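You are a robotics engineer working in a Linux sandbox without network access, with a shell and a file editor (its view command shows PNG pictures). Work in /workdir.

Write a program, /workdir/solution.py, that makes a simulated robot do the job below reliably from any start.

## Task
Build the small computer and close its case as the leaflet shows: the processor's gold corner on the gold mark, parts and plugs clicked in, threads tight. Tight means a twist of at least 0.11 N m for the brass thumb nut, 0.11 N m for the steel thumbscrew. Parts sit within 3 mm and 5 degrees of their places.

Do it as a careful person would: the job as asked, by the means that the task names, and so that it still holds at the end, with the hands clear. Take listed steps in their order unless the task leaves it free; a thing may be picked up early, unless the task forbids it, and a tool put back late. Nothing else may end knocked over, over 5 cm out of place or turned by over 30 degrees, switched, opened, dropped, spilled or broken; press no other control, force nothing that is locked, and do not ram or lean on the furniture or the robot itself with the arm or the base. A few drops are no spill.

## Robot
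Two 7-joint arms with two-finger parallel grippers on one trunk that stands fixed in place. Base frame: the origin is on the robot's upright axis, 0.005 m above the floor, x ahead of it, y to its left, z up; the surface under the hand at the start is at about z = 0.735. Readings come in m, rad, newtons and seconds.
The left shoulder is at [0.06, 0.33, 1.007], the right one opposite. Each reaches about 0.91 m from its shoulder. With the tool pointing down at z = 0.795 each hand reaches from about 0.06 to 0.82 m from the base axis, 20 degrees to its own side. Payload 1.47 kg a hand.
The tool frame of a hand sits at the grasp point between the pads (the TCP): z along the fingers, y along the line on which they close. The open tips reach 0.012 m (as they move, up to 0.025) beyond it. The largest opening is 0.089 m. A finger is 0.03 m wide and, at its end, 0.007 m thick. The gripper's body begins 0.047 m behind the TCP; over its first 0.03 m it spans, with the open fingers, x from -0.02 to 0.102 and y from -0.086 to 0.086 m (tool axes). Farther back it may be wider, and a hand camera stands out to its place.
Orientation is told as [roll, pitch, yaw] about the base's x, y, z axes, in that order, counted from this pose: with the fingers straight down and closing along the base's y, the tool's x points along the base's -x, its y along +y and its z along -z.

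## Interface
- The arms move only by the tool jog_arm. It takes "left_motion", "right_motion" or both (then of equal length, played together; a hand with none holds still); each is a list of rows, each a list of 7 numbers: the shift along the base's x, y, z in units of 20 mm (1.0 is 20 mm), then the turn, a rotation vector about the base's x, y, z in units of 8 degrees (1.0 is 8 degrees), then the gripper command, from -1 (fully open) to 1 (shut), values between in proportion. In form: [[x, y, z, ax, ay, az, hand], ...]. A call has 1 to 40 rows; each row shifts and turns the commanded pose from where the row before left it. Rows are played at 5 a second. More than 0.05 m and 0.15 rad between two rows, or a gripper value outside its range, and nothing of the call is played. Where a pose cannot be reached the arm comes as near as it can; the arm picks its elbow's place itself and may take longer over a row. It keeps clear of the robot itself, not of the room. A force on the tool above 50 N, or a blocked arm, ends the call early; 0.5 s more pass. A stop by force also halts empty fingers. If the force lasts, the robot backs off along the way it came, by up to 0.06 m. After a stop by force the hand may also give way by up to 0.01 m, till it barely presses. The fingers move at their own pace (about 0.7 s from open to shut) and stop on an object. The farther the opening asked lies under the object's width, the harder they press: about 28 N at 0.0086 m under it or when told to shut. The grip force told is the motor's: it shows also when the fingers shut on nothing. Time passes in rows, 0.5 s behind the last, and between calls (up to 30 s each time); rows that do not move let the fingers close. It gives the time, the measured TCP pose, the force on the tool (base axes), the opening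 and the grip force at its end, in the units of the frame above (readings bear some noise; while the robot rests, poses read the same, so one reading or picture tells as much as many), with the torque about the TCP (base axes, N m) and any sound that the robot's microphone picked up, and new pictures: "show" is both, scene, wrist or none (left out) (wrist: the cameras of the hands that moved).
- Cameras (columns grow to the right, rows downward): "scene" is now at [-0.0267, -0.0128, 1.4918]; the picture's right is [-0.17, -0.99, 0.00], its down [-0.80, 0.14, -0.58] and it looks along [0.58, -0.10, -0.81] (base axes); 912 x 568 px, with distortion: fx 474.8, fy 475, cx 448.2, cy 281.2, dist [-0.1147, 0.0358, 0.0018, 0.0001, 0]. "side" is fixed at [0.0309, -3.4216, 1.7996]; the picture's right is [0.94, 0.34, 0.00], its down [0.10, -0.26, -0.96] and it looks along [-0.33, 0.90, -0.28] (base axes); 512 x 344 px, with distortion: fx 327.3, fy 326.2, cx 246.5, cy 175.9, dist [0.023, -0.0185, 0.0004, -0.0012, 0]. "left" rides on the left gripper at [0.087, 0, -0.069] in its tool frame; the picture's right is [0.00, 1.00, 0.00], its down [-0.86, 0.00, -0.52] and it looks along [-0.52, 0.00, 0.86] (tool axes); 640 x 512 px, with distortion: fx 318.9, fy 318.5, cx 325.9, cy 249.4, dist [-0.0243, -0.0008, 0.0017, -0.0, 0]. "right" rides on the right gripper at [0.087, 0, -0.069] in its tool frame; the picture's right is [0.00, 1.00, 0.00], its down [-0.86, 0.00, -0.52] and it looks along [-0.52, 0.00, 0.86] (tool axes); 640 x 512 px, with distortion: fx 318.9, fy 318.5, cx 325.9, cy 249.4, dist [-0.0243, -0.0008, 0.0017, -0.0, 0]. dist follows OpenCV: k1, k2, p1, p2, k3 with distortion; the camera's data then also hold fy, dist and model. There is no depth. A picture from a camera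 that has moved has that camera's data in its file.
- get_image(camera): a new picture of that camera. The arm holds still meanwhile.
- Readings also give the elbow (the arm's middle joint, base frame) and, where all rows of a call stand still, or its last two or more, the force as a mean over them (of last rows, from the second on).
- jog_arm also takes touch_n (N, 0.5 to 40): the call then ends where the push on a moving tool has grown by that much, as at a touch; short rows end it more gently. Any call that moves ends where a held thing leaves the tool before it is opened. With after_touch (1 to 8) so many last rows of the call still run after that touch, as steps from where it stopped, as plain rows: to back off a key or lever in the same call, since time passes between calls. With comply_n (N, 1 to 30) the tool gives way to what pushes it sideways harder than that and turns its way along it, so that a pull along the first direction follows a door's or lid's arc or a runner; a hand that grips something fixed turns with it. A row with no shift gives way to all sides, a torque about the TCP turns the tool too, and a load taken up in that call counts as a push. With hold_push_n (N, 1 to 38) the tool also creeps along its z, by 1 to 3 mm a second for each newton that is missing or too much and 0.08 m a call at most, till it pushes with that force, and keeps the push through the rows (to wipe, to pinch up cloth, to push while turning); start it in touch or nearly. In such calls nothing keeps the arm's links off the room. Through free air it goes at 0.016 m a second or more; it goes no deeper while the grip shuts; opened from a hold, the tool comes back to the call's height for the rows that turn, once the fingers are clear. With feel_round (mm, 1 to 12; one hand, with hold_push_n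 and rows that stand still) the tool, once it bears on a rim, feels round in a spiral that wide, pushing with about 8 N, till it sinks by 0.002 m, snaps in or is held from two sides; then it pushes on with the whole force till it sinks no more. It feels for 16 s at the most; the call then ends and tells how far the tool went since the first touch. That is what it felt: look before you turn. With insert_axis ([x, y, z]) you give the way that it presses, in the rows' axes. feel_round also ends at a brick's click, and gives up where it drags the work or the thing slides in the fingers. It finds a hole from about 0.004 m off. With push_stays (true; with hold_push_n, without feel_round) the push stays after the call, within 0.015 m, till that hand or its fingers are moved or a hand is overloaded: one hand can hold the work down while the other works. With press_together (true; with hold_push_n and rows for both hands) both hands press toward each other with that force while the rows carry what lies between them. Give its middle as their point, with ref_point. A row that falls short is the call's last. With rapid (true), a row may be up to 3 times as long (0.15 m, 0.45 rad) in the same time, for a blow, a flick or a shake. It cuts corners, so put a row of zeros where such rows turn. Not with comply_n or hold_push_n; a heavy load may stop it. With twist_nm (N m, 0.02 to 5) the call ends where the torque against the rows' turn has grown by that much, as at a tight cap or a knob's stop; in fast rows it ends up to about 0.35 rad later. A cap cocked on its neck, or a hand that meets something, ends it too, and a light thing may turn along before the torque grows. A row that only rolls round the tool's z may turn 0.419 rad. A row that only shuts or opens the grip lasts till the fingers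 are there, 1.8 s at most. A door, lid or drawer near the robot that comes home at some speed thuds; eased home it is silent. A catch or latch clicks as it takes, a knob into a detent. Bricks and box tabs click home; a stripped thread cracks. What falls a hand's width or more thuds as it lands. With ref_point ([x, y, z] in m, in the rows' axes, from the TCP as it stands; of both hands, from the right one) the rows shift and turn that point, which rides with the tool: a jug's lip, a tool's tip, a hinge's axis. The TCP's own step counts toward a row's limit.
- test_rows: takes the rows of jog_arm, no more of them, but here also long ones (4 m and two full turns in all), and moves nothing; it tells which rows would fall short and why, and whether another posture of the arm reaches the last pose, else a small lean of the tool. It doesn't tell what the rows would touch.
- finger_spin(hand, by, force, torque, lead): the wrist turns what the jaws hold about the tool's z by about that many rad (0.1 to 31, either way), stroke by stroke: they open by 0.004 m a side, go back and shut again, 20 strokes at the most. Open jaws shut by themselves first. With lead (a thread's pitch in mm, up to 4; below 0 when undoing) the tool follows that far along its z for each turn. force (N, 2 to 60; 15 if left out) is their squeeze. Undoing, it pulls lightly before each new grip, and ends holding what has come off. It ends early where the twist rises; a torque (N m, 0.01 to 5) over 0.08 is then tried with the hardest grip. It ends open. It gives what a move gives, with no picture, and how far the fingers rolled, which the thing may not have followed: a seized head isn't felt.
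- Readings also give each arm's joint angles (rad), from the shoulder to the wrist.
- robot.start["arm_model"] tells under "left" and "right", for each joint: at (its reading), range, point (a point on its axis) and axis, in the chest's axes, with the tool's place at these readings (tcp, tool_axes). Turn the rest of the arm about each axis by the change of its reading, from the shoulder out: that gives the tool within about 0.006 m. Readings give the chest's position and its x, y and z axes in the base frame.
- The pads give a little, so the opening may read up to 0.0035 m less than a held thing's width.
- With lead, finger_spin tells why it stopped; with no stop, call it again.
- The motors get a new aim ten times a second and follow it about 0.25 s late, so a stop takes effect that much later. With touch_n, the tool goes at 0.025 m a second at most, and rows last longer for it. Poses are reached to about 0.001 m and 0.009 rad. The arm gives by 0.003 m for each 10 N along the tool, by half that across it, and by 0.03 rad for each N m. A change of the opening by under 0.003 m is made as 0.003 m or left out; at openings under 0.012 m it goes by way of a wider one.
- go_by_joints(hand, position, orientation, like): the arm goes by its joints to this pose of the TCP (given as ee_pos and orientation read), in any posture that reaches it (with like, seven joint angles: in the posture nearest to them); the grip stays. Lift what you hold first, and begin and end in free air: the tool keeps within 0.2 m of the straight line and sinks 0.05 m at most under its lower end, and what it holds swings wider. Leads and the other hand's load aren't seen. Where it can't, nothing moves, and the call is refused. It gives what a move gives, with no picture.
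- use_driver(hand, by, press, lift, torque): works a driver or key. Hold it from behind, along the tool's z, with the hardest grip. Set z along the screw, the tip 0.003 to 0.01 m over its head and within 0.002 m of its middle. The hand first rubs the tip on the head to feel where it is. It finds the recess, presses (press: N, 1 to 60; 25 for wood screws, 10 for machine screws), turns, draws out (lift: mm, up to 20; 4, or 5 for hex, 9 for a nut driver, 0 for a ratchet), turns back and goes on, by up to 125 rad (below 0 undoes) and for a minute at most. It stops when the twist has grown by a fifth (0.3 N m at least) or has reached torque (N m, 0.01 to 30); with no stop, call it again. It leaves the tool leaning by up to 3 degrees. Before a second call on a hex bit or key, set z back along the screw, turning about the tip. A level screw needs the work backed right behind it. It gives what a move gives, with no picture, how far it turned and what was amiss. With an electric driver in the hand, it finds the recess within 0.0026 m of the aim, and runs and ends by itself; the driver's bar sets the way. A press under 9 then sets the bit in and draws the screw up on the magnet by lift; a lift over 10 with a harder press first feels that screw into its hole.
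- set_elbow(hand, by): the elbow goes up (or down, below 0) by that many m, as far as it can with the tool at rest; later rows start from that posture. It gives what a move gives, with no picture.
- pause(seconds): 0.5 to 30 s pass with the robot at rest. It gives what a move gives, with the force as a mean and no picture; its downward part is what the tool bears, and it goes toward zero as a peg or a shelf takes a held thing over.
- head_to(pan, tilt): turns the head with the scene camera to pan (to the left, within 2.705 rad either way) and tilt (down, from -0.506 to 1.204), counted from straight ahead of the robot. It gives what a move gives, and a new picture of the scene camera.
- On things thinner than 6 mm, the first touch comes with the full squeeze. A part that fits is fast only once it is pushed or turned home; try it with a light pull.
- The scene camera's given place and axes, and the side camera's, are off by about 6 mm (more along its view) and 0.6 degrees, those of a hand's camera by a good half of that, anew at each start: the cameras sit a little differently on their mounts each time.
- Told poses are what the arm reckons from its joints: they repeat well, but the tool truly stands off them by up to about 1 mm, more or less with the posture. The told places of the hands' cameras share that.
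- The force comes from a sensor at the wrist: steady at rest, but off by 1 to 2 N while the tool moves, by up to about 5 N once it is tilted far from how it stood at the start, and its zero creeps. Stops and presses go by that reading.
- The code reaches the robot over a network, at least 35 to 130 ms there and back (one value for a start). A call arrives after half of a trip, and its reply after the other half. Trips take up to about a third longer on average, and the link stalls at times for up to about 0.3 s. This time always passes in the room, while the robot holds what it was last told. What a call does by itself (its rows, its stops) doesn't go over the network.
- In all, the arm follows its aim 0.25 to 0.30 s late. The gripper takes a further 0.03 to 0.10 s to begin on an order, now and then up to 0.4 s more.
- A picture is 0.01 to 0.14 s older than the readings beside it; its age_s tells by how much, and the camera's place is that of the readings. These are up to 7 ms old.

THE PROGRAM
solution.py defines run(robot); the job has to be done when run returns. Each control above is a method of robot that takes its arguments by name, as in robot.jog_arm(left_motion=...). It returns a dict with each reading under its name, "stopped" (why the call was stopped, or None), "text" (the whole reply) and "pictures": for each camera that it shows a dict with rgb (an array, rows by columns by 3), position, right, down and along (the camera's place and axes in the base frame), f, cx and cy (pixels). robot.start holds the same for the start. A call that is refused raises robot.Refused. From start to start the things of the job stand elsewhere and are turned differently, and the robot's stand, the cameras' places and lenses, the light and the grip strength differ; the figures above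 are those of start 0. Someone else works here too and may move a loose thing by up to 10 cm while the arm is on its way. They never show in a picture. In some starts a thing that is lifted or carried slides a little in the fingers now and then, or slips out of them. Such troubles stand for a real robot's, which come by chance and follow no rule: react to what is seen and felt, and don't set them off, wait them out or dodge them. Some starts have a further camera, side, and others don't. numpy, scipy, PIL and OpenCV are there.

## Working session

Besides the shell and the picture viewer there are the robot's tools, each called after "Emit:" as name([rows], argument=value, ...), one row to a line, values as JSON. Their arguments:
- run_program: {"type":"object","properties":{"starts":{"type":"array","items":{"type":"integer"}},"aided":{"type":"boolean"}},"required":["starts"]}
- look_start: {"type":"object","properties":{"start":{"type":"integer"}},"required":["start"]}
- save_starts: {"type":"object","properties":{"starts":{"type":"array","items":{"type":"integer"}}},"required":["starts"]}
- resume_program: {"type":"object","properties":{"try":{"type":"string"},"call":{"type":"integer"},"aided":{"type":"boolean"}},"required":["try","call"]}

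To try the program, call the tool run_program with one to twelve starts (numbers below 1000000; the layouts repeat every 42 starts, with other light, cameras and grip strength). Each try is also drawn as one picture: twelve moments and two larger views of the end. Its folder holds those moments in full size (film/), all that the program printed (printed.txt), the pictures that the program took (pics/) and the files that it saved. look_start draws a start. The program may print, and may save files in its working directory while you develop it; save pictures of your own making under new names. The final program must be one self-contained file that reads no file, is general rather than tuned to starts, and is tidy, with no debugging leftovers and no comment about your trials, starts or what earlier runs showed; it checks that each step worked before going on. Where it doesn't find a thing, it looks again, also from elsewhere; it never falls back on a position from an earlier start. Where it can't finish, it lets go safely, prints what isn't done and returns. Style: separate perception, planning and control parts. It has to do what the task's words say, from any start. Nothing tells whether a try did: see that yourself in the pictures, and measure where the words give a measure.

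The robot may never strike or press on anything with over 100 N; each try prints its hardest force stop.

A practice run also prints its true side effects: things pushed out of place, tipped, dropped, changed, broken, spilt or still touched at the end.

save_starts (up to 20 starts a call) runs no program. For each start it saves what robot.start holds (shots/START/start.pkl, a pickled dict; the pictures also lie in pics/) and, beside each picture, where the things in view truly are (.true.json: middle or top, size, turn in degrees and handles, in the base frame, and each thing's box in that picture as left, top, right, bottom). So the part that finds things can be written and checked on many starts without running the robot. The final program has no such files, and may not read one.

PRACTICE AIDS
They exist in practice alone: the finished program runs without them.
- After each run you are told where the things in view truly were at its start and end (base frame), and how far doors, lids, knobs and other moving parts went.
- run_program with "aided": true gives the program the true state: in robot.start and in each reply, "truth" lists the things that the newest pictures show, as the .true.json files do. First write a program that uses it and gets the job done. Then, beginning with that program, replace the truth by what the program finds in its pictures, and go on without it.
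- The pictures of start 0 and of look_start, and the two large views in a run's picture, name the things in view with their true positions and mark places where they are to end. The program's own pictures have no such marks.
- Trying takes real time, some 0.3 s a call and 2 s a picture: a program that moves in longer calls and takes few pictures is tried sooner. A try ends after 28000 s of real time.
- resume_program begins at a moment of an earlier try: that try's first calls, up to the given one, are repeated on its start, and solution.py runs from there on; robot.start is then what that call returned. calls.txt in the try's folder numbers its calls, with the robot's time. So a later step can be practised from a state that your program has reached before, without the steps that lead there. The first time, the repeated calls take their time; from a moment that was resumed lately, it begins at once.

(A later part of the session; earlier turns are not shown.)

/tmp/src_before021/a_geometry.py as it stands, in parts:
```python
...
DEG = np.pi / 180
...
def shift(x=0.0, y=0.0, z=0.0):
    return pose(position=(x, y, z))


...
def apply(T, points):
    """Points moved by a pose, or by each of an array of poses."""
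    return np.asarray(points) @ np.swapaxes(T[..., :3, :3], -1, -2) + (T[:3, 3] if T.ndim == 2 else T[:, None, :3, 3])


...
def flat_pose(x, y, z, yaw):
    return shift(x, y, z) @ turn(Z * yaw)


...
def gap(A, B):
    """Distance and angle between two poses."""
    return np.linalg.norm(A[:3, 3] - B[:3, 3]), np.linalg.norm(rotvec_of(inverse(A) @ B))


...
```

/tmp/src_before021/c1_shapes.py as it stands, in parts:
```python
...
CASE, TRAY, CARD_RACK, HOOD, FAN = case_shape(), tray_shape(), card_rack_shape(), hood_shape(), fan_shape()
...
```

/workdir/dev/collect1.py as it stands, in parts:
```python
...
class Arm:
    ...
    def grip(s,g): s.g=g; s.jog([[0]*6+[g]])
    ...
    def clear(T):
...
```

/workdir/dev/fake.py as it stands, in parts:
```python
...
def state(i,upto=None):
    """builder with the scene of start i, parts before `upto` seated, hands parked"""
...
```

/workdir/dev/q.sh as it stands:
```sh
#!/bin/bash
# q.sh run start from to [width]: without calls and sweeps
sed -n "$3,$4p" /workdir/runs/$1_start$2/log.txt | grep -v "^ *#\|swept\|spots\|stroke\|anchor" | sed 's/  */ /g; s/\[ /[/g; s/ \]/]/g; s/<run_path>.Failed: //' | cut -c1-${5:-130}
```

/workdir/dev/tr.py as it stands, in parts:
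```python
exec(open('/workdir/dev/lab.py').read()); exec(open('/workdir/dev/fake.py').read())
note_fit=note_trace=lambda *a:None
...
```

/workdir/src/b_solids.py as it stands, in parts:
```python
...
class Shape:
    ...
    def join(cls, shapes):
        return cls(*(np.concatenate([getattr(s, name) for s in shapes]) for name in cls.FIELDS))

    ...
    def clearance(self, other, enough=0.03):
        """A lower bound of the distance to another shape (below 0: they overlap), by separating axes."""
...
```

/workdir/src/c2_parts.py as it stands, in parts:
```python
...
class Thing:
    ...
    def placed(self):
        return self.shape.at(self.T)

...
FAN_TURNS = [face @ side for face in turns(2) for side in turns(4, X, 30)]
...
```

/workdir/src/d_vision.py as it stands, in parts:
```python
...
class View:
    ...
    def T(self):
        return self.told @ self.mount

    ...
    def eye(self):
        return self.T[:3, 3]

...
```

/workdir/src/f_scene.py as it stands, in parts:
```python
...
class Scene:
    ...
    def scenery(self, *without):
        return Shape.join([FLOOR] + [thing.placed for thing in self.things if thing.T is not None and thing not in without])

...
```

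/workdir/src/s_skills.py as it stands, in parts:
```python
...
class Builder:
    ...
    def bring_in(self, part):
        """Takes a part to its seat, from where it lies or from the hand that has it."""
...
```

View /tmp/m.png

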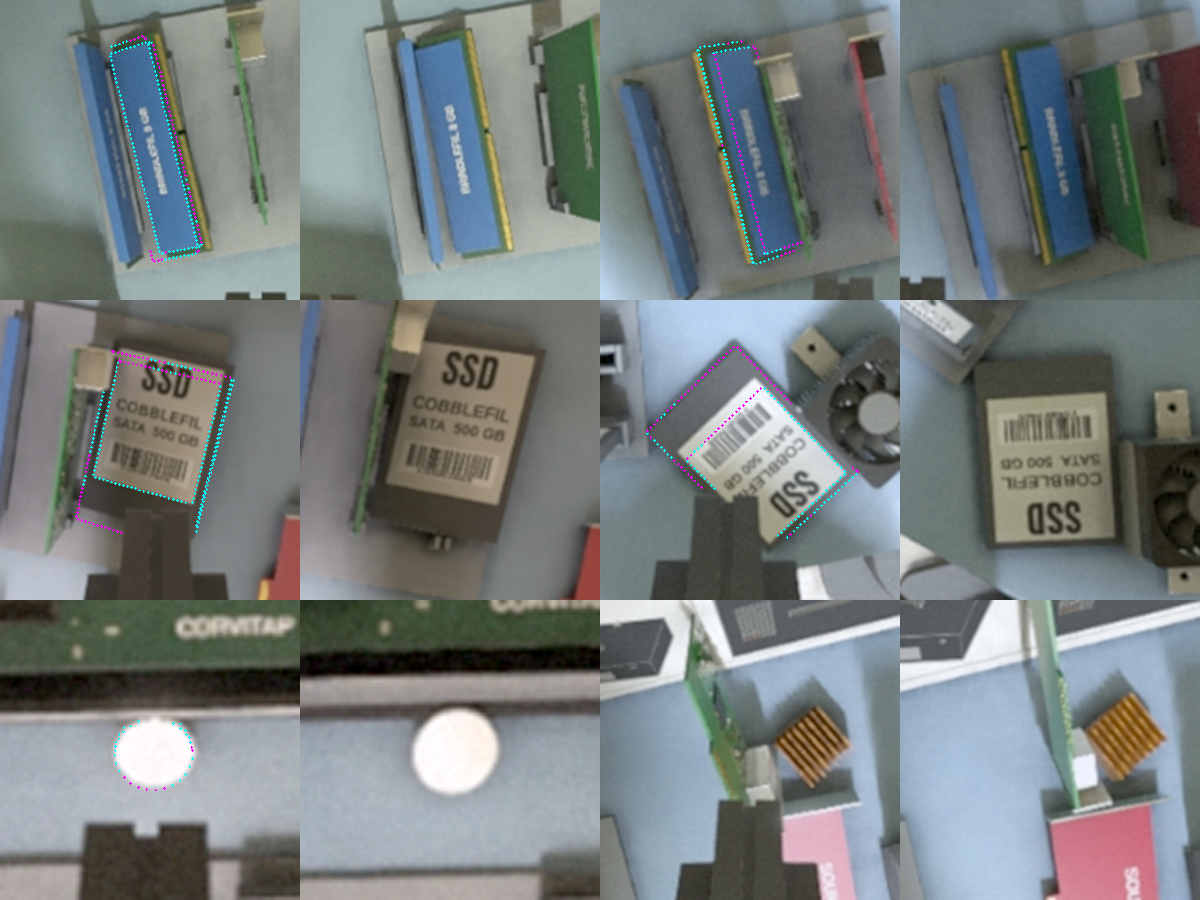

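```bash
cd /workdir && f() { echo "== $1"; dev/q.sh 021 $1 $2 $3 140 | grep -E "pick|aside|^search [^c]|^search cl|hand over|settle" | cut -c1-${4:-100}; }; f 3 432 510; f 8 190 260;  f 12 20 150; f 12 490 620
```

```text
== 3
search heat sink (0.68 s0.44 c0.68 p0.84 n757 [387. 125. 772.]) (0.57 s0.36 c0.67 p0.88 n1054 [390. 
search heat sink (0.71 s0.47 c0.66 p0.85 n838 [384. 128. 780.]) (0.56 s0.38 c0.65 p0.80 n499 [389. 1
 settle heat sink 0.42 0.53 [0.1 0.38 0.43 -2.51 0.81 -0.09] [-3.75 4.9 3.22 3.48 -4.74 8.05]
 pick left 8 cost 5.94 width 32.0 open 49.9 [394.2 132.7 802.4 154.1 0. -71.2]
 pick left 8 cost 5.94 width 32.0 open 44.7 [393.9 129.4 802.2 153.4 0. -71.4]
 set aside [443.1 280.5 787.3 151.6 -5.4 -71.3]
search heat sink (0.69 s0.48 c0.59 p0.88 n509 [427. 274. 763.]) (0.58 s0.38 c0.64 p0.87 n430 [428. 2
search heat sink (0.68 s0.47 c0.61 p0.86 n499 [429. 276. 765.]) (0.58 s0.46 c0.49 p0.86 n597 [430. 2
 settle heat sink 0.47 0.46 [-0.01 -0.04 -0.09 -0.56 -0. -0.] [-2.43 0.97 -2.75 3.07 8.24 1.39]
 pick left 8 cost 4.34 width 32.0 open 49.9 [426. 276. 788.5 -180. 0. -72.9]
 set aside [443.1 280.5 790.6 180. 0. -74.5]
== 8
search sound card (0.71 s0.43 c0.73 p0.85 n592 [811. 275. 748.]) (0.54 s0.46 c0.45 p0.78 n700 [808. 
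search sound card (1.16 s0.71 c0.72 p0.86 n550 [812. 276. 743.]) (0.81 s0.49 c0.75 p0.86 n586 [810. 
 settle sound card 0.70 0.70 [0. -0.02 -0.1 0. 0.01 -0.] [-0.01 0.44 -0.05 0.8 0.02 -0.09]
 pick left 2 cost 14.09 width 64.3 open 82.2 [817.8 277.3 771.1 -171.8 -13.9 -8.8]
 set aside [709.1 230.4 773.2 -172. -12.4 -8.6]
search sound card (0.80 s0.46 c0.79 p0.87 n569 [702. 229. 748.]) (0.32 s0.29 c0.39 p0.83 n657 [704. 
search sound card (1.18 s0.73 c0.70 p0.89 n495 [704. 229. 740.]) (1.08 s0.63 c0.76 p0.89 n553 [703. 
 settle sound card 0.74 0.75 [0.06 -0.02 0.17 0.02 0.1 -0.] [0.07 -0.32 0.17 -0.12 0.15 0.32]
 pick left 2 cost 11.65 width 64.3 open 82.2 [702.7 234.3 758.5 -179.5 -0. -6.9]
== 12
search tray (0.73 s0.69 c0.76 p0.00 n1206 [375. 11. 742.])
search clock cell (1.28 s0.78 c0.80 p0.70 n101 [404. 65. 738.])
search clock cell (1.38 s0.83 c0.80 p0.73 n113 [403. 65. 740.]) (1.34 s0.81 c0.80 p0.71 n111 [403. 6
 settle clock cell 0.84 0.83 [-0. -0.02 -0.02 0.04 0. -0.] [-0.38 -0.04 -0.02 -0.03 1.69 0.31]
 pick right 4 cost 15.54 width 20.0 open 24.2 [412.3 56.8 762.9 174.5 0. -53.7]
 set aside [404.3 -224. 759.2 180. 0. 90.]
search clock cell (1.30 s0.69 c0.88 p0.84 n162 [408. -236. 736.])
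search clock cell (1.39 s0.75 c0.88 p0.81 n157 [408. -236. 736.]) (1.37 s0.74 c0.88 p0.82 n161 [408.
 settle clock cell 0.75 0.75 [-0. -0.02 -0.03 0. -0. -0.] [-0.04 -0.01 -0.03 0. 0.26 -0.01]
 pick right 4 cost 14.16 width 20.0 open 37.9 [406.6 -233.4 762.8 179.9 -33. -51.5]
 set aside [404.3 -224. 764.9 179.9 -33. -51.5]
search clock cell (1.35 s0.70 c0.92 p0.84 n164 [406. -226. 736.])
search clock cell (1.31 s0.68 c0.92 p0.82 n153 [406. -226. 737.]) (1.29 s0.67 c0.92 p0.81 n171 [406.
 settle clock cell 0.70 0.70 [-0.01 0.02 0. 0. 0. 0.] [-0.78 0.01 0.01 0. -0.04 -0.04]
 pick left 4 cost 12.43 width 20.0 open 37.9 [407.3 -214.1 758.8 -180. 0. 83.3]
 set aside [404.3 -224. 759. 180. -0. 83.3]
== 12
search network card (1.00 s0.70 c0.70 p0.60 n723 [814. 419. 743.]) (0.29 s0.31 c0.39 p0.48 n546 [822
search network card (0.99 s0.70 c0.70 p0.60 n683 [814. 419. 742.]) (0.82 s0.54 c0.67 p0.82 n665 [814
 settle network card 0.71 0.71 [0.01 0.07 0. -0. -0. -0.] [-0.1 0.94 0.05 0.28 0.02 -0.72]
 pick left 2 cost 13.67 width 19.0 open 31.7 [791.7 382.6 769.1 180. 14. 157.5]
 set aside [556.6 328.7 769. -179.9 13.9 157.9]
search network card (0.93 s0.58 c0.71 p0.82 n759 [577. 366. 746.]) (0.65 s0.45 c0.62 p0.83 n568 [576
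search network card (1.00 s0.64 c0.71 p0.79 n725 [577. 366. 746.]) (1.00 s0.63 c0.71 p0.80 n756 [577
 settle network card 0.64 0.64 [-0.12 0. 0.31 -0. -0.11 -0.] [-0.05 1.03 0.35 1.18 -0.21 0.3]
 pick left 2 cost 12.96 width 19.0 open 36.9 [559.5 326.4 767.5 -177.5 0. -22.]
 set aside [556.6 328.7 768.5 -177.4 -0. -22.3]
search network card (0.93 s0.59 c0.70 p0.83 n759 [576. 368. 746.]) (0.51 s0.44 c0.45 p0.78 n567 [571
search network card (1.00 s0.63 c0.71 p0.80 n709 [575. 368. 746.]) (0.99 s0.63 c0.70 p0.81 n753 [576
 settle network card 0.63 0.63 [-0.3 -0.01 0.79 0.01 0.14 0.01] [-0.21 1.11 0.82 1.44 0.01 0.21]
 pick left 2 cost 12.96 width 19.0 open 36.9 [557.8 328.5 767. -177.4 0. -22.1]
 set aside [556.6 328.7 768.6 -177.4 -0. -22.2]
search network card (0.96 s0.61 c0.70 p0.82 n753 [575. 368. 746.])
search network card (1.01 s0.64 c0.70 p0.80 n723 [575. 367. 746.]) (0.99 s0.64 c0.70 p0.79 n752 [576
 settle network card 0.61 0.65 [-0.02 -0.02 -0.01 -0. 0.01 0.] [-0.01 -0.25 0. -0.47 0. 2.57]
 pick right 2 cost 6.58 width 68.0 open 85.9 [558.5 316.6 757.8 180. -33. 67.5]
 hand over 1 cost 2.85 + 0.80 [571.2 164.5 885.9 135. 0.6 -179.8] [535.3 220. 873.3 139.2 -21. -22.1
```

```bash
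cd /workdir && cat > dev/t_chain.py <<'E'
# t_chain.py seed count names...: random resting poses; chain of steps until seated
exec(open('/workdir/dev/lab.py').read()); exec(open('/workdir/dev/fake.py').read())
import warnings; warnings.simplefilter('ignore')
EV=[]
def log(*a):
    k=str(a[0]).strip()
    if k in('pick','hand over','set aside','nudge'): EV.append(a[1][0].upper() if k=='pick' else {'hand over':'>','set aside':'_','nudge':'n'}[k])
def rig(B):
    S=B.scene; R=B.hands[0].robot; g=B.grasp; ld=B.lay_down
    S.orient=S.settle=lambda *a:None; S.follow=lambda *a,**k:True; B.search=lambda p,v=():setattr(p,'astray',False); B.take_overview=lambda *a:None; B.put_in=lambda st:EV.append('.')
    def grasp(st,p): R.w[st.hand.side]=st.grip.width; return g(st,p)
    def lay(h):
        p=h.part; T=p.T; ld(h); m=apply(T,p.middle); r=min((flat_pose(0,0,S.level,a*DEG)@r@w for r in p.rests for a in range(0,360,5) for w in (FAN_TURNS if p.shape is FAN else p.twins)),key=lambda U:gap(U,T)[1]); p.T=shift(*(m-apply(r,p.middle))[:2])@r
    B.grasp,B.lay_down=grasp,lay
seed,count=map(int,sys.argv[1:3])
for name in sys.argv[3:]:
    name=name.replace('_',' '); rnd=np.random.default_rng(seed)
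    for k in range(len(state(0,name)[3].rests)):
        out=[]; t=time.time()
        for _ in range(count):
            i=int(rnd.integers(32)); i+=i==23; B,S,P,p=state(i,name); rig(B); p.home=None
            while True:
                p.T=S.case.T@flat_pose(rnd.uniform(-.19,.17),rnd.uniform(-.3,.5) if p.pitch else rnd.uniform(.0,.5),0,rnd.uniform(0,7))@p.rests[k]@(FAN_TURNS[rnd.integers(8)] if p.shape is FAN else np.eye(4))
                if p.placed.clearance(S.scenery(p,S.bench))>0.022: break
            EV.clear()
            try: B.bring_in(p)
            except Failed as e: EV.append('!'+str(e)[:0])
            out.append('%d:'%i+''.join(EV))
        print(name,p.tilts[k],*out,'(%.0fs)'%((time.time()-t)/count),flush=True)
E
export OMP_NUM_THREADS=1 OPENBLAS_NUM_THREADS=1; time (python3 dev/t_chain.py 1 5 processor cooler cell sink left_mem > /tmp/o1 2>&1 & python3 dev/t_chain.py 1 5 sound fan rear_disk front_thumb left_thumbscrew > /tmp/o2 2>&1; wait); cat /tmp/o1 /tmp/o2
```

```text
processor (0, 0) 15:R. 16:L. 22:L. 28:L. 24:L. (1s)
processor (180, 0) 20:L>. 25:L>. 30:L>. 8:L>. 14:L>. (5s)
cooler (0, 0) 15:L. 16:L. 12:L. 2:L. 2:R. (1s)
cooler (180, 0) 24:L>. 5:L>. 4:L>. 27:L>. 15:L>. (7s)
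cooler (90, 0) 9:L. 1:L>. 20:R>. 12:L. 20:L>. (6s)
cell (0, 90) 15:L>. 16:L>. 14:R>. 25:L_L>. 9:R>. (6s)
sink (0, 0) 15:L. 16:L. 11:L. 19:R. 8:L. (3s)
sink (180, 0) 4:L>. 26:R>. 11:L>. 21:L>. 25:R>. (8s)
sink (90, 0) 31:R>. 30:L>. 9:R>. 11:L>. 31:L>. (7s)
sink (0, 90) 7:L>. 14:R>. 21:L>. 22:L>. 9:R>. (7s)
left mem (90, 0) 15:L>. 16:L>. 12:L>. 2:L>. 18:L>. (5s)
left mem (-90, 0) 12:L>. 17:R>. 2:L>. 28:L>. 9:L>. (5s)
sound (90, 0) 15:L>. 16:L>. 7:R>. 9:L>. 0:L>. (5s)
sound (-90, 0) 4:R>. 4:L_L_L_L_L_! 10:R>. 30:L>. 26:R>. (7s)
fan (0, -90) 15:R>. 11:L>. 13:L. 26:R>. 6:L>. (2s)
fan (0, 0) 21:L. 18:L>. 21:R>. 4:L. 30:R>. (4s)
rear disk (0, 90) 15:L>. 16:L>. 25:L>. 13:L>. 31:L>. (5s)
front thumb (0, 82.7) 15:L>. 16:R>. 13:L>. 26:L>. 17:R>. (5s)
front thumb (180, 0) 2:R>. 6:L>. 19:L>. 2:R>. 16:L>. (30s)
left thumbscrew (0, 90) 15:R>>. 16:L>. 15:! 15:R>. 27:R>. (14s)
left thumbscrew (0, 59) 14:R>>. 21:R>>. 27:R>>. 4:L>>. 12:R>>. (17s)
left thumbscrew (180, 0) 17:R>. 13:L>. 28:L>. 27:L>. 11:L>. (19s)
real	8m55.546s
user	13m45.581s
sys	0m0.578s
```

```bash
cd /workdir && wc -l src/*.py && cat src/s_skills.py
```

```text
   116 src/a_geometry.py
   153 src/b_solids.py
    34 src/c0_gripper.py
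   102 src/c1_shapes.py
   142 src/c2_parts.py
   212 src/d_vision.py
   164 src/e_detect.py
    86 src/ee_trace.py
   262 src/f_scene.py
    90 src/k_kinematics.py
   131 src/m_paths.py
   314 src/n_grasps.py
   158 src/r_hand.py
   562 src/s_skills.py
    28 src/t_job.py
  2554 total
LEEWAY = 1.8 * MM  # how well the height of a held part is known
TIGHT = 0.16       # N m
LEAST_STROKES, MOST_STROKES = 6, 60
CASE_GRIP, CASE_DRAW = pinch((-112, -25, 19), -Z, X, 2)[0], 0.037
BOARD_TOUCH = pinch((-78, 35, BOARD_TOP), -Z, Y, 0)[0]
CELL_ROLLS = [20 * DEG] * 22  # the round cell clicks in only one way up
WIDE_STATIONS = (-0.15, -0.5), (0.15, -0.17), (0.15, 0.17), (-0.15, 0.5)  # camera places, as shares of its height
CLOSE_STATIONS = (-0.1, -0.2), (-0.1, 0.2), (0.2, 0)


@dataclass
class Overview:
    """A hand's views of the bench from when a part still lay at a pose."""
    part: Part = None
    T: np.ndarray = None
    hand: Hand = None
    views: list = ()
    lifted: bool = False


class Builder:
    """The skills of the two hands. Each one checks its result and raises Failed if that is amiss."""

    def __init__(self, robot):
        readings = dict(robot.start)
        self.hands = [Hand(robot, side, readings) for side in ("left", "right")]
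        self.scene = Scene(parts_in_order())
        self.planner = Planner(self.scene, self.hands)
        self.search_distances = itertools.cycle((0.38, 0.3, 0.5))
        self.overview, self.case_drawn = Overview(), False

    def look(self, hand):
        return hand.look(self.planner.partner(hand))

    def look_at_case(self, *hands):
        """A view by each hand, with the arms' errors taken out by the look of the case."""
        views = [self.look(hand) for hand in hands]
        for hand, view, change in zip(hands, views, self.scene.anchor(views)):
            hand.correct(change)
            view.correct(change)
        return views

    def rise(self, hand):
        """Lifts a hand until it is clear of everything."""
        clear = self.planner.way_up(hand)
        if gap(clear, hand.aim)[0] > 0:
            hand.glide(clear, rest=0)

    def go(self, hand, *poses):
        """Brings a hand to the first pose from above, in a posture that suits the later ones too."""
        self.rise(hand)
        if not self.planner.partner(hand).part:
            self.park(self.planner.partner(hand))
        route = self.planner.route(hand, poses)
        if not route:
            self.park(hand)
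            route = self.planner.route(hand, poses)
        if not route:
            self.planner.failures.append((hand, poses[:2][-1]))
            raise Failed(f"the {hand.side} arm has no free way")
        hand.swing(*route)
        if gap(hand.aim, poses[0])[0] > 0.003:
            hand.glide(poses[0])

    def carry(self, hand, goal, then):
        """Takes the held part to a goal, from where the tool will go on through other poses."""
        self.park(self.planner.partner(hand))
        way = self.planner.carrying(hand.part, hand.part.T, goal)
        if not way:
            return self.go(hand, goal @ hand.grip.T, *then)
        hand.glide(*(T @ hand.grip.T for T in way), pace=0.08, **({} if hand.part.meeting is None else {"touch_n": 7}))

    def is_parked(self, hand):
        return gap(hand.T, self.planner.parking(hand))[0] < 0.03

    def park(self, hand):
        if not self.is_parked(hand):
            self.rise(hand)
            hand.swing(*self.planner.route(hand, [self.planner.parking(hand)]) or ())

    def prepare_to_view(self, hand):
        self.park(self.planner.partner(hand))
        self.rise(hand)
        hand.set_opening(0)

    def view_from(self, hand, target, sights):
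        """A view from the first of some sights that the hand gets to, in a list that is empty if it gets to none."""
        self.rise(hand)
        route = self.planner.route_to_see(hand, target, sights)
        hand.swing(*route)
        return [self.look(hand)] if route else []

    def view_from_above(self, hand, target, distance):
        sights = [(bearing(180, tilt), distance + further, [bearing(side)])
                  for further in (0, 0.06) for tilt in (0, 15, 30) for side in (0, -50, 50)]
        return self.view_from(hand, target, sights)

    def view_bench(self, hand, distance=0.45):
        """Views of the hand's half of the bench."""
        self.prepare_to_view(hand)
        inner, outer = (0.1, 0.4) if hand.side == "left" else (-0.16, -0.42)
        return [view for x, y in ((-0.17, outer), (0.14, outer), (0.19, inner), (-0.17, inner))
                for view in self.view_from_above(hand, apply(self.scene.case.T, (x, y, 0)), distance)]

    def view_case(self, hand):
        """Views of the case from all sides."""
        yaw, side, views = yaw_of(self.scene.case.T) / DEG, 1 if hand.side == "left" else -1, []
        for azimuth, tilt, toward in ((180, 30, 60), (90, 30, 0), (0, 15, 0), (-90, 15, -90), (150, 30, -135)):
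            sights = [(bearing(yaw + side * azimuth, tilt * share), distance, [bearing(yaw + side * toward * share)])
                      for share in (1, 0.6) for distance in (0.27, 0.31, 0.35, 0.39)]
            views += self.view_from(hand, apply(self.scene.case.T, (0, 0.02, 0.02)), sights)
        return views

    def view_touching(self, hand):
        """A view of the case while the finger tips touch its board: it ties the camera to the fingers."""
        T = self.scene.case.T @ BOARD_TOUCH.T
        self.go(hand, backward(T, 0.012), T)
        touched = hand.touch(-Z * 0.02, 2.5, 0.006)
        view = self.look(hand)
        view.touch = apply(hand.T, Z * tip_reach(0)) if touched else None
        return view

    def survey(self):
        """Finds the case, calibrates both cameras on it and finds everything else."""
        left, scene = self.hands[0], self.scene
        self.park(self.hands[1])
        left.set_opening(0)
        if not any(scene.find_case(self.view_from_above(left, np.array((x, y, BENCH_HEIGHT)), 0.45))
                   for x, y in ((0.52, 0.05), (0.6, -0.05), (0.42, 0), (0.55, 0.15))):
            raise Failed("the case was not found")
        views = [view for hand in self.hands for view in self.view_bench(hand) + self.view_case(hand)]
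        if not scene.calibrate(views, (7, 7, 8), (0.3, 0.3, 2)):
            raise Failed("the cameras could not be calibrated")
        if not scene.find_fixtures(views):
            views += [view for hand in self.hands for view in self.view_bench(hand, 0.55)]
            if not scene.find_fixtures(views):
                raise Failed("the hood or a holder was not found")
        scene.calibrate(views + [self.view_touching(hand) for hand in self.hands[::-1]], 1.5, 0.2)
        for part in sorted(scene.parts, key=lambda part: -np.prod(part.bounds.half)):
            if part.T is None:
                scene.find(part, views)
            elif part.shape is PROCESSOR:
                scene.orient(part, views)

    def view_round(self, point, height, stations=CLOSE_STATIONS, hand=None):
        """Views from stations above and round a place on the bench, by the nearer hand unless one is named."""
        hand = hand or self.hands[int(point[1] < 0)]
        self.prepare_to_view(hand)
        return [view for place in point[:2] + height * np.array(stations)
                for view in self.view_from_above(hand, np.r_[place, self.scene.level], height)]

    def take_overview(self, hand, part):
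        """Looks at the bench before a part is first lifted, so that the part can be traced if it falls."""
        last = self.overview
        if part is self.scene.hood:
            self.overview = Overview()
        elif last.part is not part or not last.lifted and np.any(np.greater(gap(last.T, part.T), (0.006, 0.2))):
            views = self.view_round((part.centre + self.scene.case.centre) / 2, 0.45, WIDE_STATIONS, hand)
            self.overview = Overview(part, part.T, hand, views)

    def find_in(self, part, views, trace=None):
        """Finds a part in some views, after a closer look if they leave a doubt; tells whether it was found."""
        merit = self.scene.find(part, views, trace)
        if LEAST_MERIT < merit < SURE_MERIT:
            merit = self.scene.find(part, views + self.view_round(part.centre, 0.24 + part.size), trace)
        return merit > LEAST_MERIT

    def track_down(self, part):
        """Looks for a part where the bench has changed since the overview; tells whether it was found."""
        hand, pairs = self.overview.hand, []
        self.prepare_to_view(hand)
        for earlier in self.overview.views:
            route = self.planner.reach(hand).route(hand.joints, earlier.joints, hand.trail)
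            if route:
                hand.swing(*route)
                pairs.append((self.look(hand), earlier))
        trace = Trace(part, self.overview.T, pairs, self.scene.bench.placed, self.scene.scenery(part))
        views = [view for view, _ in pairs] + [view for spot in trace.spots for view in self.view_round(spot, 0.28 + part.size)]
        note_trace(self, part, pairs, views)  #DEV
        return self.find_in(part, views, trace)

    def search(self, part, views=()):
        """Looks for a part that is not where it was thought to be: by its trace, round that place, then all over the bench."""
        part.home, part.origin = part.home or part.origin, None
        scene, views = self.scene, list(views)
        if self.overview.part is part and self.overview.lifted and self.track_down(part):
            return
        if part.T is not None:
            views += self.view_round(part.centre, 0.33 + part.size)
            if part is scene.hood and not part.home and scene.find_near(part, [flat_pose(*part.T[:2, 3], scene.level, yaw_of(part.T))], 90, views):
                part.astray = False
                return
            if scene.find(part, views) > SURE_MERIT:
                return
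        distance = next(self.search_distances)
        part.astray = not self.find_in(part, views + [view for hand in self.hands for view in self.view_bench(hand, distance)])
        if part.astray:
            part.misses.clear()
            raise Failed(f"the {part.name} was not found")

    def back_off(self, hand, part, reason):
        """Gives up a grasp, and notes that it failed."""
        self.planner.failures.append((hand, hand.aim))
        part.misses.append(part.T)
        part.astray = True
        hand.jog([backward(hand.aim, APPROACH)], touch_n=7)
        raise Failed(reason)

    def grasp(self, stance, part):
        """Goes in along the fingers, shuts them and checks that they hold the part."""
        hand, T = stance.hand, stance.tool(part.T)
        hand.glide(stance.tool(part.T, 0.035), rest=0)
        for deeper in (0, 0.002):
            if hand.touch((stance.tool(part.T, -deeper) - hand.aim)[:3, 3], 6, 0.02) and gap(hand.T, T)[0] > 0.003:
                self.back_off(hand, part, "the fingers met something")
            hand.set_opening(0)
            if max(-0.004, MM - stance.grip.width) < hand.width - stance.grip.width < 0.002:
                break
            hand.set_opening(stance.opening)
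        else:
            self.back_off(hand, part, "the fingers missed it")
        centred = twist_between(T, hand.T) * (1, 0, 1, 0, 1, 0)
        hand.part, hand.grip, hand.fumbles = part, Grip(twisted(stance.grip.T, centred), stance.grip.width), 0
        part.origin, part.home = part.home, None

    def lift(self, hand, height):
        """Lifts the held part with a light pull. If it does not come, it is on its thread already or else it is let go."""
        part, low = hand.part, hand.aim
        part.engaged = False
        if hand.jog([shift(z=height) @ low], touch_n=14)["stopped"]:
            hand.jog([low], pace=0.03)
            part.engaged = part.pitch and self.scene.is_in_place(part, 0.008, 0.4)
            if not part.engaged:
                hand.let_go(min(hand.width + 0.008, WIDEST))
                self.back_off(hand, part, f"the {part.name} is caught")

    def pick(self, part, plan):
        """Picks a part up after a close look, in the stance that `plan` gives; tells that stance."""
        views = []
        for least_support, leeway in ((0.46, 0.004), (0.42, 0.004), (0, 0.006), (0, 0.012)):
            if part.T is None or part.astray:
                self.search(part, views)
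            stance, planned = plan(), part.T
            if stance is None:
                part.astray = True
                part.misses.append(part.T)
                raise Failed(f"the fingers have no room to take the {part.name}")
            hand, T = stance.hand, stance.tool(part.T)
            log("  pick", hand.side, [*part.grips, *part.spare_grips, stance.grip].index(stance.grip), "cost %.2f width %.1f open %.1f" % (stance.cost, stance.grip.width * 1e3, stance.opening * 1e3), pp(T))  #DEV
            self.take_overview(hand, part)
            self.rise(hand)
            hand.set_opening(stance.opening)
            self.go(hand, backward(T, APPROACH), T, *stance.later)
            views = [self.look(hand)]
            part.astray = self.scene.follow_resting(part, views) <= least_support * (not part.home)
            if not part.astray and np.all(np.less(gap(planned, part.T), (leeway, 0.15))):
                self.grasp(stance, part)
                self.overview.lifted = True
                self.lift(hand, 0.01 if stance.later else 0.03)
                return stance
        raise Failed(f"it could not be told where the {part.name} lies")

    def lay_down(self, hand):
        """Lowers the held part until it touches, and lets it go."""
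        hand.touch(-Z * 0.25, 2.5, 0.008)
        hand.let_go(min(hand.grip.width + 0.014, WIDEST))
        hand.jog([backward(hand.aim, APPROACH)], touch_n=7)

    def set_aside(self, hand):
        """Lays the held part down in a free place on the bench, a plug by its lead's root, or else where it is."""
        part, T = hand.part, None
        if self.planner.is_free(part):
            self.rise(hand)
            T = self.planner.free_place(hand)
        elif part.meeting is not None:
            hand.jog([way @ hand.grip.T for way in self.planner.carrying(part, part.T, self.scene.case.T @ part.meeting)], touch_n=7)
        if T is not None:
            log("  set aside", pp(T))  #DEV
            self.go(hand, shift(z=0.015) @ T, T)
        self.lay_down(hand)
        part.astray, part.origin = True, None

    def draw_case(self):
        """Slides the case a little toward the robot, by its front wall."""
        hand, case = self.hands[1], self.scene.case
        T, self.case_drawn, self.overview = case.T @ CASE_GRIP.T, True, Overview()
        log("  draw case")  #DEV
        self.rise(hand)
        hand.set_opening(0.014)
        self.go(hand, backward(T, 0.035), T)
        self.look_at_case(hand)
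        if not hand.touch((T - hand.aim)[:3, 3], 6, 0.02):
< truncated lines 310-316 >
...2, 0), (0, 0, 0.7))

    def make_room(self, part):
        """Moves the case or the hood if it stands too close to a part, and the screws if they would lie too close to the closed case."""
        scene, planner, hood = self.scene, self.planner, self.scene.hood
        for other in scene.parts[-2:] if part is hood else [part]:
            if other.T is None or other.astray:
                self.search(other)
            if scene.is_behind_case(other) and not (self.case_drawn or hood.seated) and planner.picking_cost(other, hood.T) > DESPERATE_COST:
                self.draw_case()
            if part is hood:
                cost = planner.picking_cost(other, scene.case.T @ hood.seat)
                if cost > SET_ASIDE_COST + 1 or cost > CRAMPED_COST and cost > planner.picking_cost(other, hood.T) + 1:
                    any_grip = dict.fromkeys(planner.costs_to_seat(other), 0)
                    self.set_aside(self.pick(other, lambda: planner.picking(other, any_grip)).hand)
            elif not hood.seated and hood.placed.distance(part.T[:3, 3]) < 0.12:
                if planner.picking_cost(part, hood.T) > max(CRAMPED_COST - 1, planner.picking_cost(part, shift(y=-1) @ hood.T) + 1):
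                    stance = self.pick(hood, planner.hood_removal)
                    stance.hand.glide(*stance.later, pace=0.08)
                    self.lay_down(stance.hand)

    def see_held(self, hand, views):
        """Finds how the part sits in the fingers, if the views show that; the cell mirrors its surroundings and cannot be told there."""
        if hand.part.shape is not CELL:
            self.scene.follow(hand.part, views, (1, 0.4, 1), (0.5, 2, 0.5), hand.T @ shift(z=0.015))
        hand.grip = Grip(inverse(hand.part.T) @ hand.T, hand.grip.width)

    def hand_over(self, giver, costs):
        """Passes the held part to the other hand, or sets it aside if that cannot take it."""
        part, taker = giver.part, self.planner.partner(giver)
        self.see_held(giver, [self.look(giver)])
        takings = sorted(self.planner.takings(part, giver, giver.grip, costs), key=lambda taking: taking.cost)[:6]
        meetings = [(*self.planner.meeting(giver, taking), taking) for taking in takings]
        meeting, cost, taking = min(meetings, key=lambda option: option[1] + option[2].cost, default=(None, np.inf, None))
        if not np.isfinite(cost):
            return self.set_aside(giver)
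        log("  hand over", (*part.grips, *part.spare_grips).index(taking.grip), "cost %.2f + %.2f" % (taking.cost, cost), pp(meeting @ giver.grip.T), pp(taking.tool(meeting)))  #DEV
        self.carry(giver, meeting, [meeting @ giver.grip.backed(APPROACH)])
        self.rise(taker)
        taker.set_opening(taking.opening)
        later = self.planner.carrying(part, part.T, self.scene.case.T @ part.seat)
        self.go(taker, taking.tool(part.T, 0.035) @ shift(z=-0.075), *map(taking.tool, [part.T, *later]))
        taker.glide(taking.tool(part.T, 0.035))
        if part.shape is not CELL:
            self.scene.follow(part, [self.look(taker)], 1.2, 1.5)
        self.grasp(taking, part)
        giver.let_go(min(giver.grip.width + GIVING_SLACK, WIDEST))
        giver.jog([backward(giver.aim, 2 * APPROACH)])
        if part.shape is PROCESSOR:
            self.scene.orient(part, [self.look(taker)])
            taker.grip = Grip(inverse(part.T) @ taker.T, taker.grip.width)

    def line_up(self, hand, place):
        """Brings the held part close over its place in the case, as both cameras see it."""
        part, watcher = hand.part, self.planner.partner(hand)
        self.rise(watcher)
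        watcher.set_opening(0)
        watcher.swing(*self.planner.route_to_watch(hand))
        log("  watch", "NOWATCH" * int(self.is_parked(watcher)))  #DEV
        for _ in range(3):
            self.see_held(hand, self.look_at_case(hand, watcher))
            error = twist_between(self.scene.case.T @ place, part.T)
            log("  over seat", tw(self.scene.case.T @ place, part.T))  #DEV
            if np.hypot(*error[:2]) < 0.003 and np.linalg.norm(error[3:5]) < 3 * DEG:
                break
            hand.glide(shift(z=part.depth + HOVER) @ self.scene.case.T @ place @ hand.grip.T)
        hand.glide(shift(z=part.depth + 0.002) @ self.scene.case.T @ place @ hand.grip.T, pace=0.02, rest=2)

    def lower(self, hand, seat, zero):
        """Lowers the held part until it rests in its seat. Where it sticks it is wiggled ever wider; past the rim it is also pushed."""
        part, home = hand.part, seat @ hand.grip.T
        rim, floor = home[2, 3] + part.depth - LEEWAY, home[2, 3] + part.rest + part.drop + LEEWAY
        lowest, free = np.inf, True
        for radius in np.array((0, 0.6, 1.2, 1.8, 2.6)) * MM:
            if radius:
                hand.wiggle(shift(z=(hand.T - home)[2, 3]) @ home, radius)
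                free, lowest = hand.T[2, 3] < lowest - 0.8 * MM, min(lowest, hand.T[2, 3])
                log("  wiggled %.1f" % (radius * 1e3), tw(seat, part.T), hand._reading("moment"))  #DEV
                hand.ease()
            if free and lowest > floor:
                hand.touch(Z * ((home - hand.T)[2, 3] - 0.003), 3, 0.006 + part.depth / 20)
                lowest = min(lowest, hand.T[2, 3])
                log("  down?", tw(seat, part.T))  #DEV
            if part.clicks and lowest < rim + MM * bool(radius):
                lowest = min(lowest, self.press(hand, zero, home[2, 3] - 0.002, 22))
            if hand.clicked or lowest < floor and (radius > MM or lowest < rim and part.meeting is None):
                return
        hand.glide(shift(z=part.depth + HOVER) @ home, pace=0.03)
        raise Failed(f"the {part.name} did not go into its seat")

    def press(self, hand, zero, floor, most):
        """Presses down, harder step by step, until there is a click or the tool has sunk to a height; tells how low it got."""
        force = 7
        while force <= most and not hand.clicked and hand.T[2, 3] > floor:
            before = hand.T[2, 3]
            hand.bear_down(force, zero)
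            log("    pressed", force, hand.force - zero, hand._reading("moment"), "sank %.1f" % ((before - hand.T[2, 3]) * 1e3), "over floor %.1f" % ((hand.T[2, 3] - floor) * 1e3), hand.clicked)  #DEV
            force += 5 * (hand.T[2, 3] > before - 1.2 * MM)
        lowest = hand.T[2, 3]
        hand.ease()
        return lowest

    def roll(self, hand, seat, angle):
        """Turns the cell by an angle in its holder."""
        middle = seat @ shift(*hand.part.middle)
        upright = min((seat @ grip.T for grip in hand.part.grips[2:]), key=lambda T: gap(T, hand.T)[1])
        back, forth = (middle @ turn(X * side * angle / 2) @ inverse(middle) @ upright for side in (-1, 1))
        hand.set_opening(0.012)
        hand.glide(back, rest=0)
        if not hand.clicked:
            hand.set_opening(0)
            hand.glide(shift(z=0.004) @ back, shift(z=0.004) @ forth)

    def click_in(self, hand, seat, zero):
        """Presses the held part home and tells whether it clicked. If not, it must rest squarely and be fit for a press on its top."""
        part = hand.part
        for angle in itertools.takewhile(lambda _: not hand.clicked, [0] + CELL_ROLLS * (part.shape is CELL)):
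            if angle:
                self.roll(hand, seat, angle)
            self.press(hand, zero, hand.T[2, 3] - 0.006, part.most)
        if not hand.clicked:
            part.T = resting = shift(z=part.rest) @ seat
            self.see_held(hand, [self.look(each) for each in self.hands])
            if not part.presses or np.any(np.greater(gap(resting, part.T), (0.0025, 3.5 * DEG))):
                hand.touch(Z * part.depth, 5, 0.01)
                hand.ease()
                if not hand.clicked:
                    raise Failed(f"the {part.name} did not click in")
        return hand.clicked

    def withdraw(self, hand, part):
        """Lifts the opened fingers off a part. A plug's lead may hang on them, so they first slide out from under it."""
        if part.meeting is None:
            return hand.glide(shift(z=0.04) @ hand.aim, pace=0.05)
        low = hand.aim
        for x, y in ((-20, 0), (-35, 0), (-35, -6), (10, 0), (-45, 0)):
            hand.jog([shift(*self.scene.case.T[:3, :3] @ (x, y, 3) * MM) @ low], touch_n=7)
            if not hand.touch(Z * 0.06, 4, 0.025):
                return
            hand.jog([shift(z=low[2, 3] - hand.aim[2, 3]) @ hand.aim], touch_n=7)
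        raise Stuck("the lead is caught on the fingers")

    def press_home(self, part):
        """Clicks in a part that rests in its seat, with the finger tips on its top; tells whether it clicked."""
        stance = self.planner.pressing(part)
        if stance is None:
            return False
        hand, T = stance.hand, stance.tool(self.scene.case.T @ part.seat)
        self.rise(hand)
        hand.set_opening(stance.grip.width)
        self.go(hand, shift(z=0.012) @ T, T)
        zero, hand.clicked = hand.force, False
        hand.touch(-Z * 0.015, 3, 0.01)
        log("  top at", tw(T, hand.T))  #DEV
        if (hand.T - T)[2, 3] < part.rest + 2 * LEEWAY:
            self.press(hand, zero, hand.T[2, 3] - 0.007, part.most)
        hand.glide(shift(z=0.03) @ hand.aim, pace=0.05)
        return hand.clicked

    def screw_down(self, hand, seat):
        """Starts the thread, then turns stroke by stroke with a new grip on its axis; tells whether it ran down and ended tight."""
        part, start, angles = hand.part, hand.part.T, np.linspace(0, STROKE, 15)
        self.park(self.planner.partner(hand))
        hand.jog([hand.loaded(start @ turn(-Z * angle) @ hand.grip.T, 3 * Z) for angle in angles])
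        hand.ease()
        log("  started", tw(seat, part.T))  #DEV
        axes = [facing(seat[:3, 2], side * hand.T[:3, 0], seat[:3, 3]) for side in (1, -1)]
        axis, grip = min(itertools.product(axes, part.grips), key=lambda pair: gap(pair[0] @ pair[1].T, hand.T)[1] + 0.01 * pair[1].cost)
        arc, stops = [axis @ turn(Z * angle) @ grip.T for angle in angles], []
        log("  centre by", tw(hand.T, arc[0]))  #DEV
        while len(stops) < MOST_STROKES and stops[-2:] != [True, True]:
            hand.set_opening(grip.width + 0.008)
            hand.glide(*(T for T in arc if gap(T, arc[-1])[1] < gap(hand.T, arc[-1])[1]), rest=0)
            hand.set_opening(0)
            m0 = hand._reading("moment")  #DEV
            stops.append(hand.jog(arc[-2::-1], rest=0, twist_nm=TIGHT)["short"])
            log("  stroke", len(stops), stops[-1], "turned %.2f" % gap(hand.T, arc[-1])[1], "F", hand.force, "M", m0, hand._reading("moment") - m0)  #DEV
            if len(stops) == LEAST_STROKES:
                hand.grip = Grip(inverse(shift(z=(start - seat)[2, 3]) @ axis) @ hand.T, grip.width)
                if not hand.touch(Z * 0.008, 4, 0.01):
                    raise Failed(f"the {part.name} did not take its thread")
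                hand.jog([arc[0]], pace=0.03)
        hand.let_go(grip.width + 0.008)
        return LEAST_STROKES * (not part.engaged) < len(stops) < MOST_STROKES

    def check_seat(self, part, place):
        """Whether a part that was let go is seen to lie in its place."""
        views = self.look_at_case(*(hand for hand in self.hands if not self.is_parked(hand)))
        part.T = self.scene.case.T @ place
        support = self.scene.follow(part, views, 1, 1)
        if part.shape is PROCESSOR:
            self.scene.orient(part, views)
        log("  RESULT", part.name, tw(self.scene.case.T @ place, part.T))  #DEV
        return support > 0.4 and self.scene.is_in_place(part)

    def put_in(self, stance):
        """Sets the held part into its seat, fastens it there and checks that."""
        hand, part, case = stance.hand, stance.hand.part, self.scene.case
        place = part.seat @ stance.twin
        log("  seat", "cost %.2f open %.1f" % (stance.cost, stance.opening * 1e3), pp(case.T @ place @ hand.grip.T))  #DEV
        if not part.engaged:
            self.carry(hand, shift(z=part.depth + HOVER) @ case.T @ place, [stance.tool(case.T @ part.seat), *stance.later])
            self.line_up(hand, place)
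        seat, zero, hand.clicked, part.origin = case.T @ place, hand.force, False, ("case", shift(z=part.rest / 2) @ place)
        if not part.engaged:
            self.lower(hand, seat, zero)
        log("  FELT", part.name, tw(seat, part.T))  #DEV
        part.seated = self.screw_down(hand, seat) if part.pitch else part.clicks and self.click_in(hand, seat, zero)
        hand.let_go(min(stance.opening, hand.grip.width + 0.012))
        self.withdraw(hand, part)
        in_place = self.check_seat(part, place)
        if not part.rest:
            part.seated = in_place
        elif part.clicks and not hand.clicked:
            part.seated = False
            part.seated = self.press_home(part)
        if not part.seated:
            part.astray = True
            raise Failed(f"the {part.name} is not fast in its seat")
        self.park(self.planner.partner(hand))

    def take_stock(self, part):
        """Makes sure of what the hands hold after a failure, and of where a part is."""
        for hand in self.hands:
            if hand.part:
                hand.fumbles += 1
                hand.set_opening(0)
                self.lift(hand, 0.01)
            if hand.part and (hand.part is not part or hand.fumbles > 2 and self.planner.is_free(part)):
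                self.set_aside(hand)
        if any(hand.part for hand in self.hands):
            part.astray = False
        elif not part.seated and (part.T is None or part.astray):
            self.search(part)
            part.seated = not part.rest and self.scene.is_in_place(part)

    def bring_in(self, part):
        """Takes a part to its seat, from where it lies or from the hand that has it."""
        if not any(hand.part for hand in self.hands):
            self.make_room(part)
        costs = self.planner.costs_to_seat(part)
        for _ in range(5):
            hand = next((hand for hand in self.hands if hand.part), None) or self.pick(part, lambda: self.planner.picking(part, costs)).hand
            stance = self.planner.seating(part, hand, hand.grip)
            if stance:
                return self.put_in(stance)
            self.hand_over(hand, costs)
        raise Failed(f"no grip was found that can seat the {part.name}")

    def install(self, part):
        self.take_stock(part)
        if not part.seated:
            self.bring_in(part)
        part.home, part.astray = ("case", self.scene.nearest_place(part)), False
        self.scene.move(self.scene.case, self.scene.case.T)
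        self.planner.failures.clear()

    def stand_clear(self):
        """Lays down whatever is still held and takes both hands away."""
        for hand in self.hands:
            if hand.part:
                self.set_aside(hand)
        for hand in self.hands:
            self.park(hand)
```

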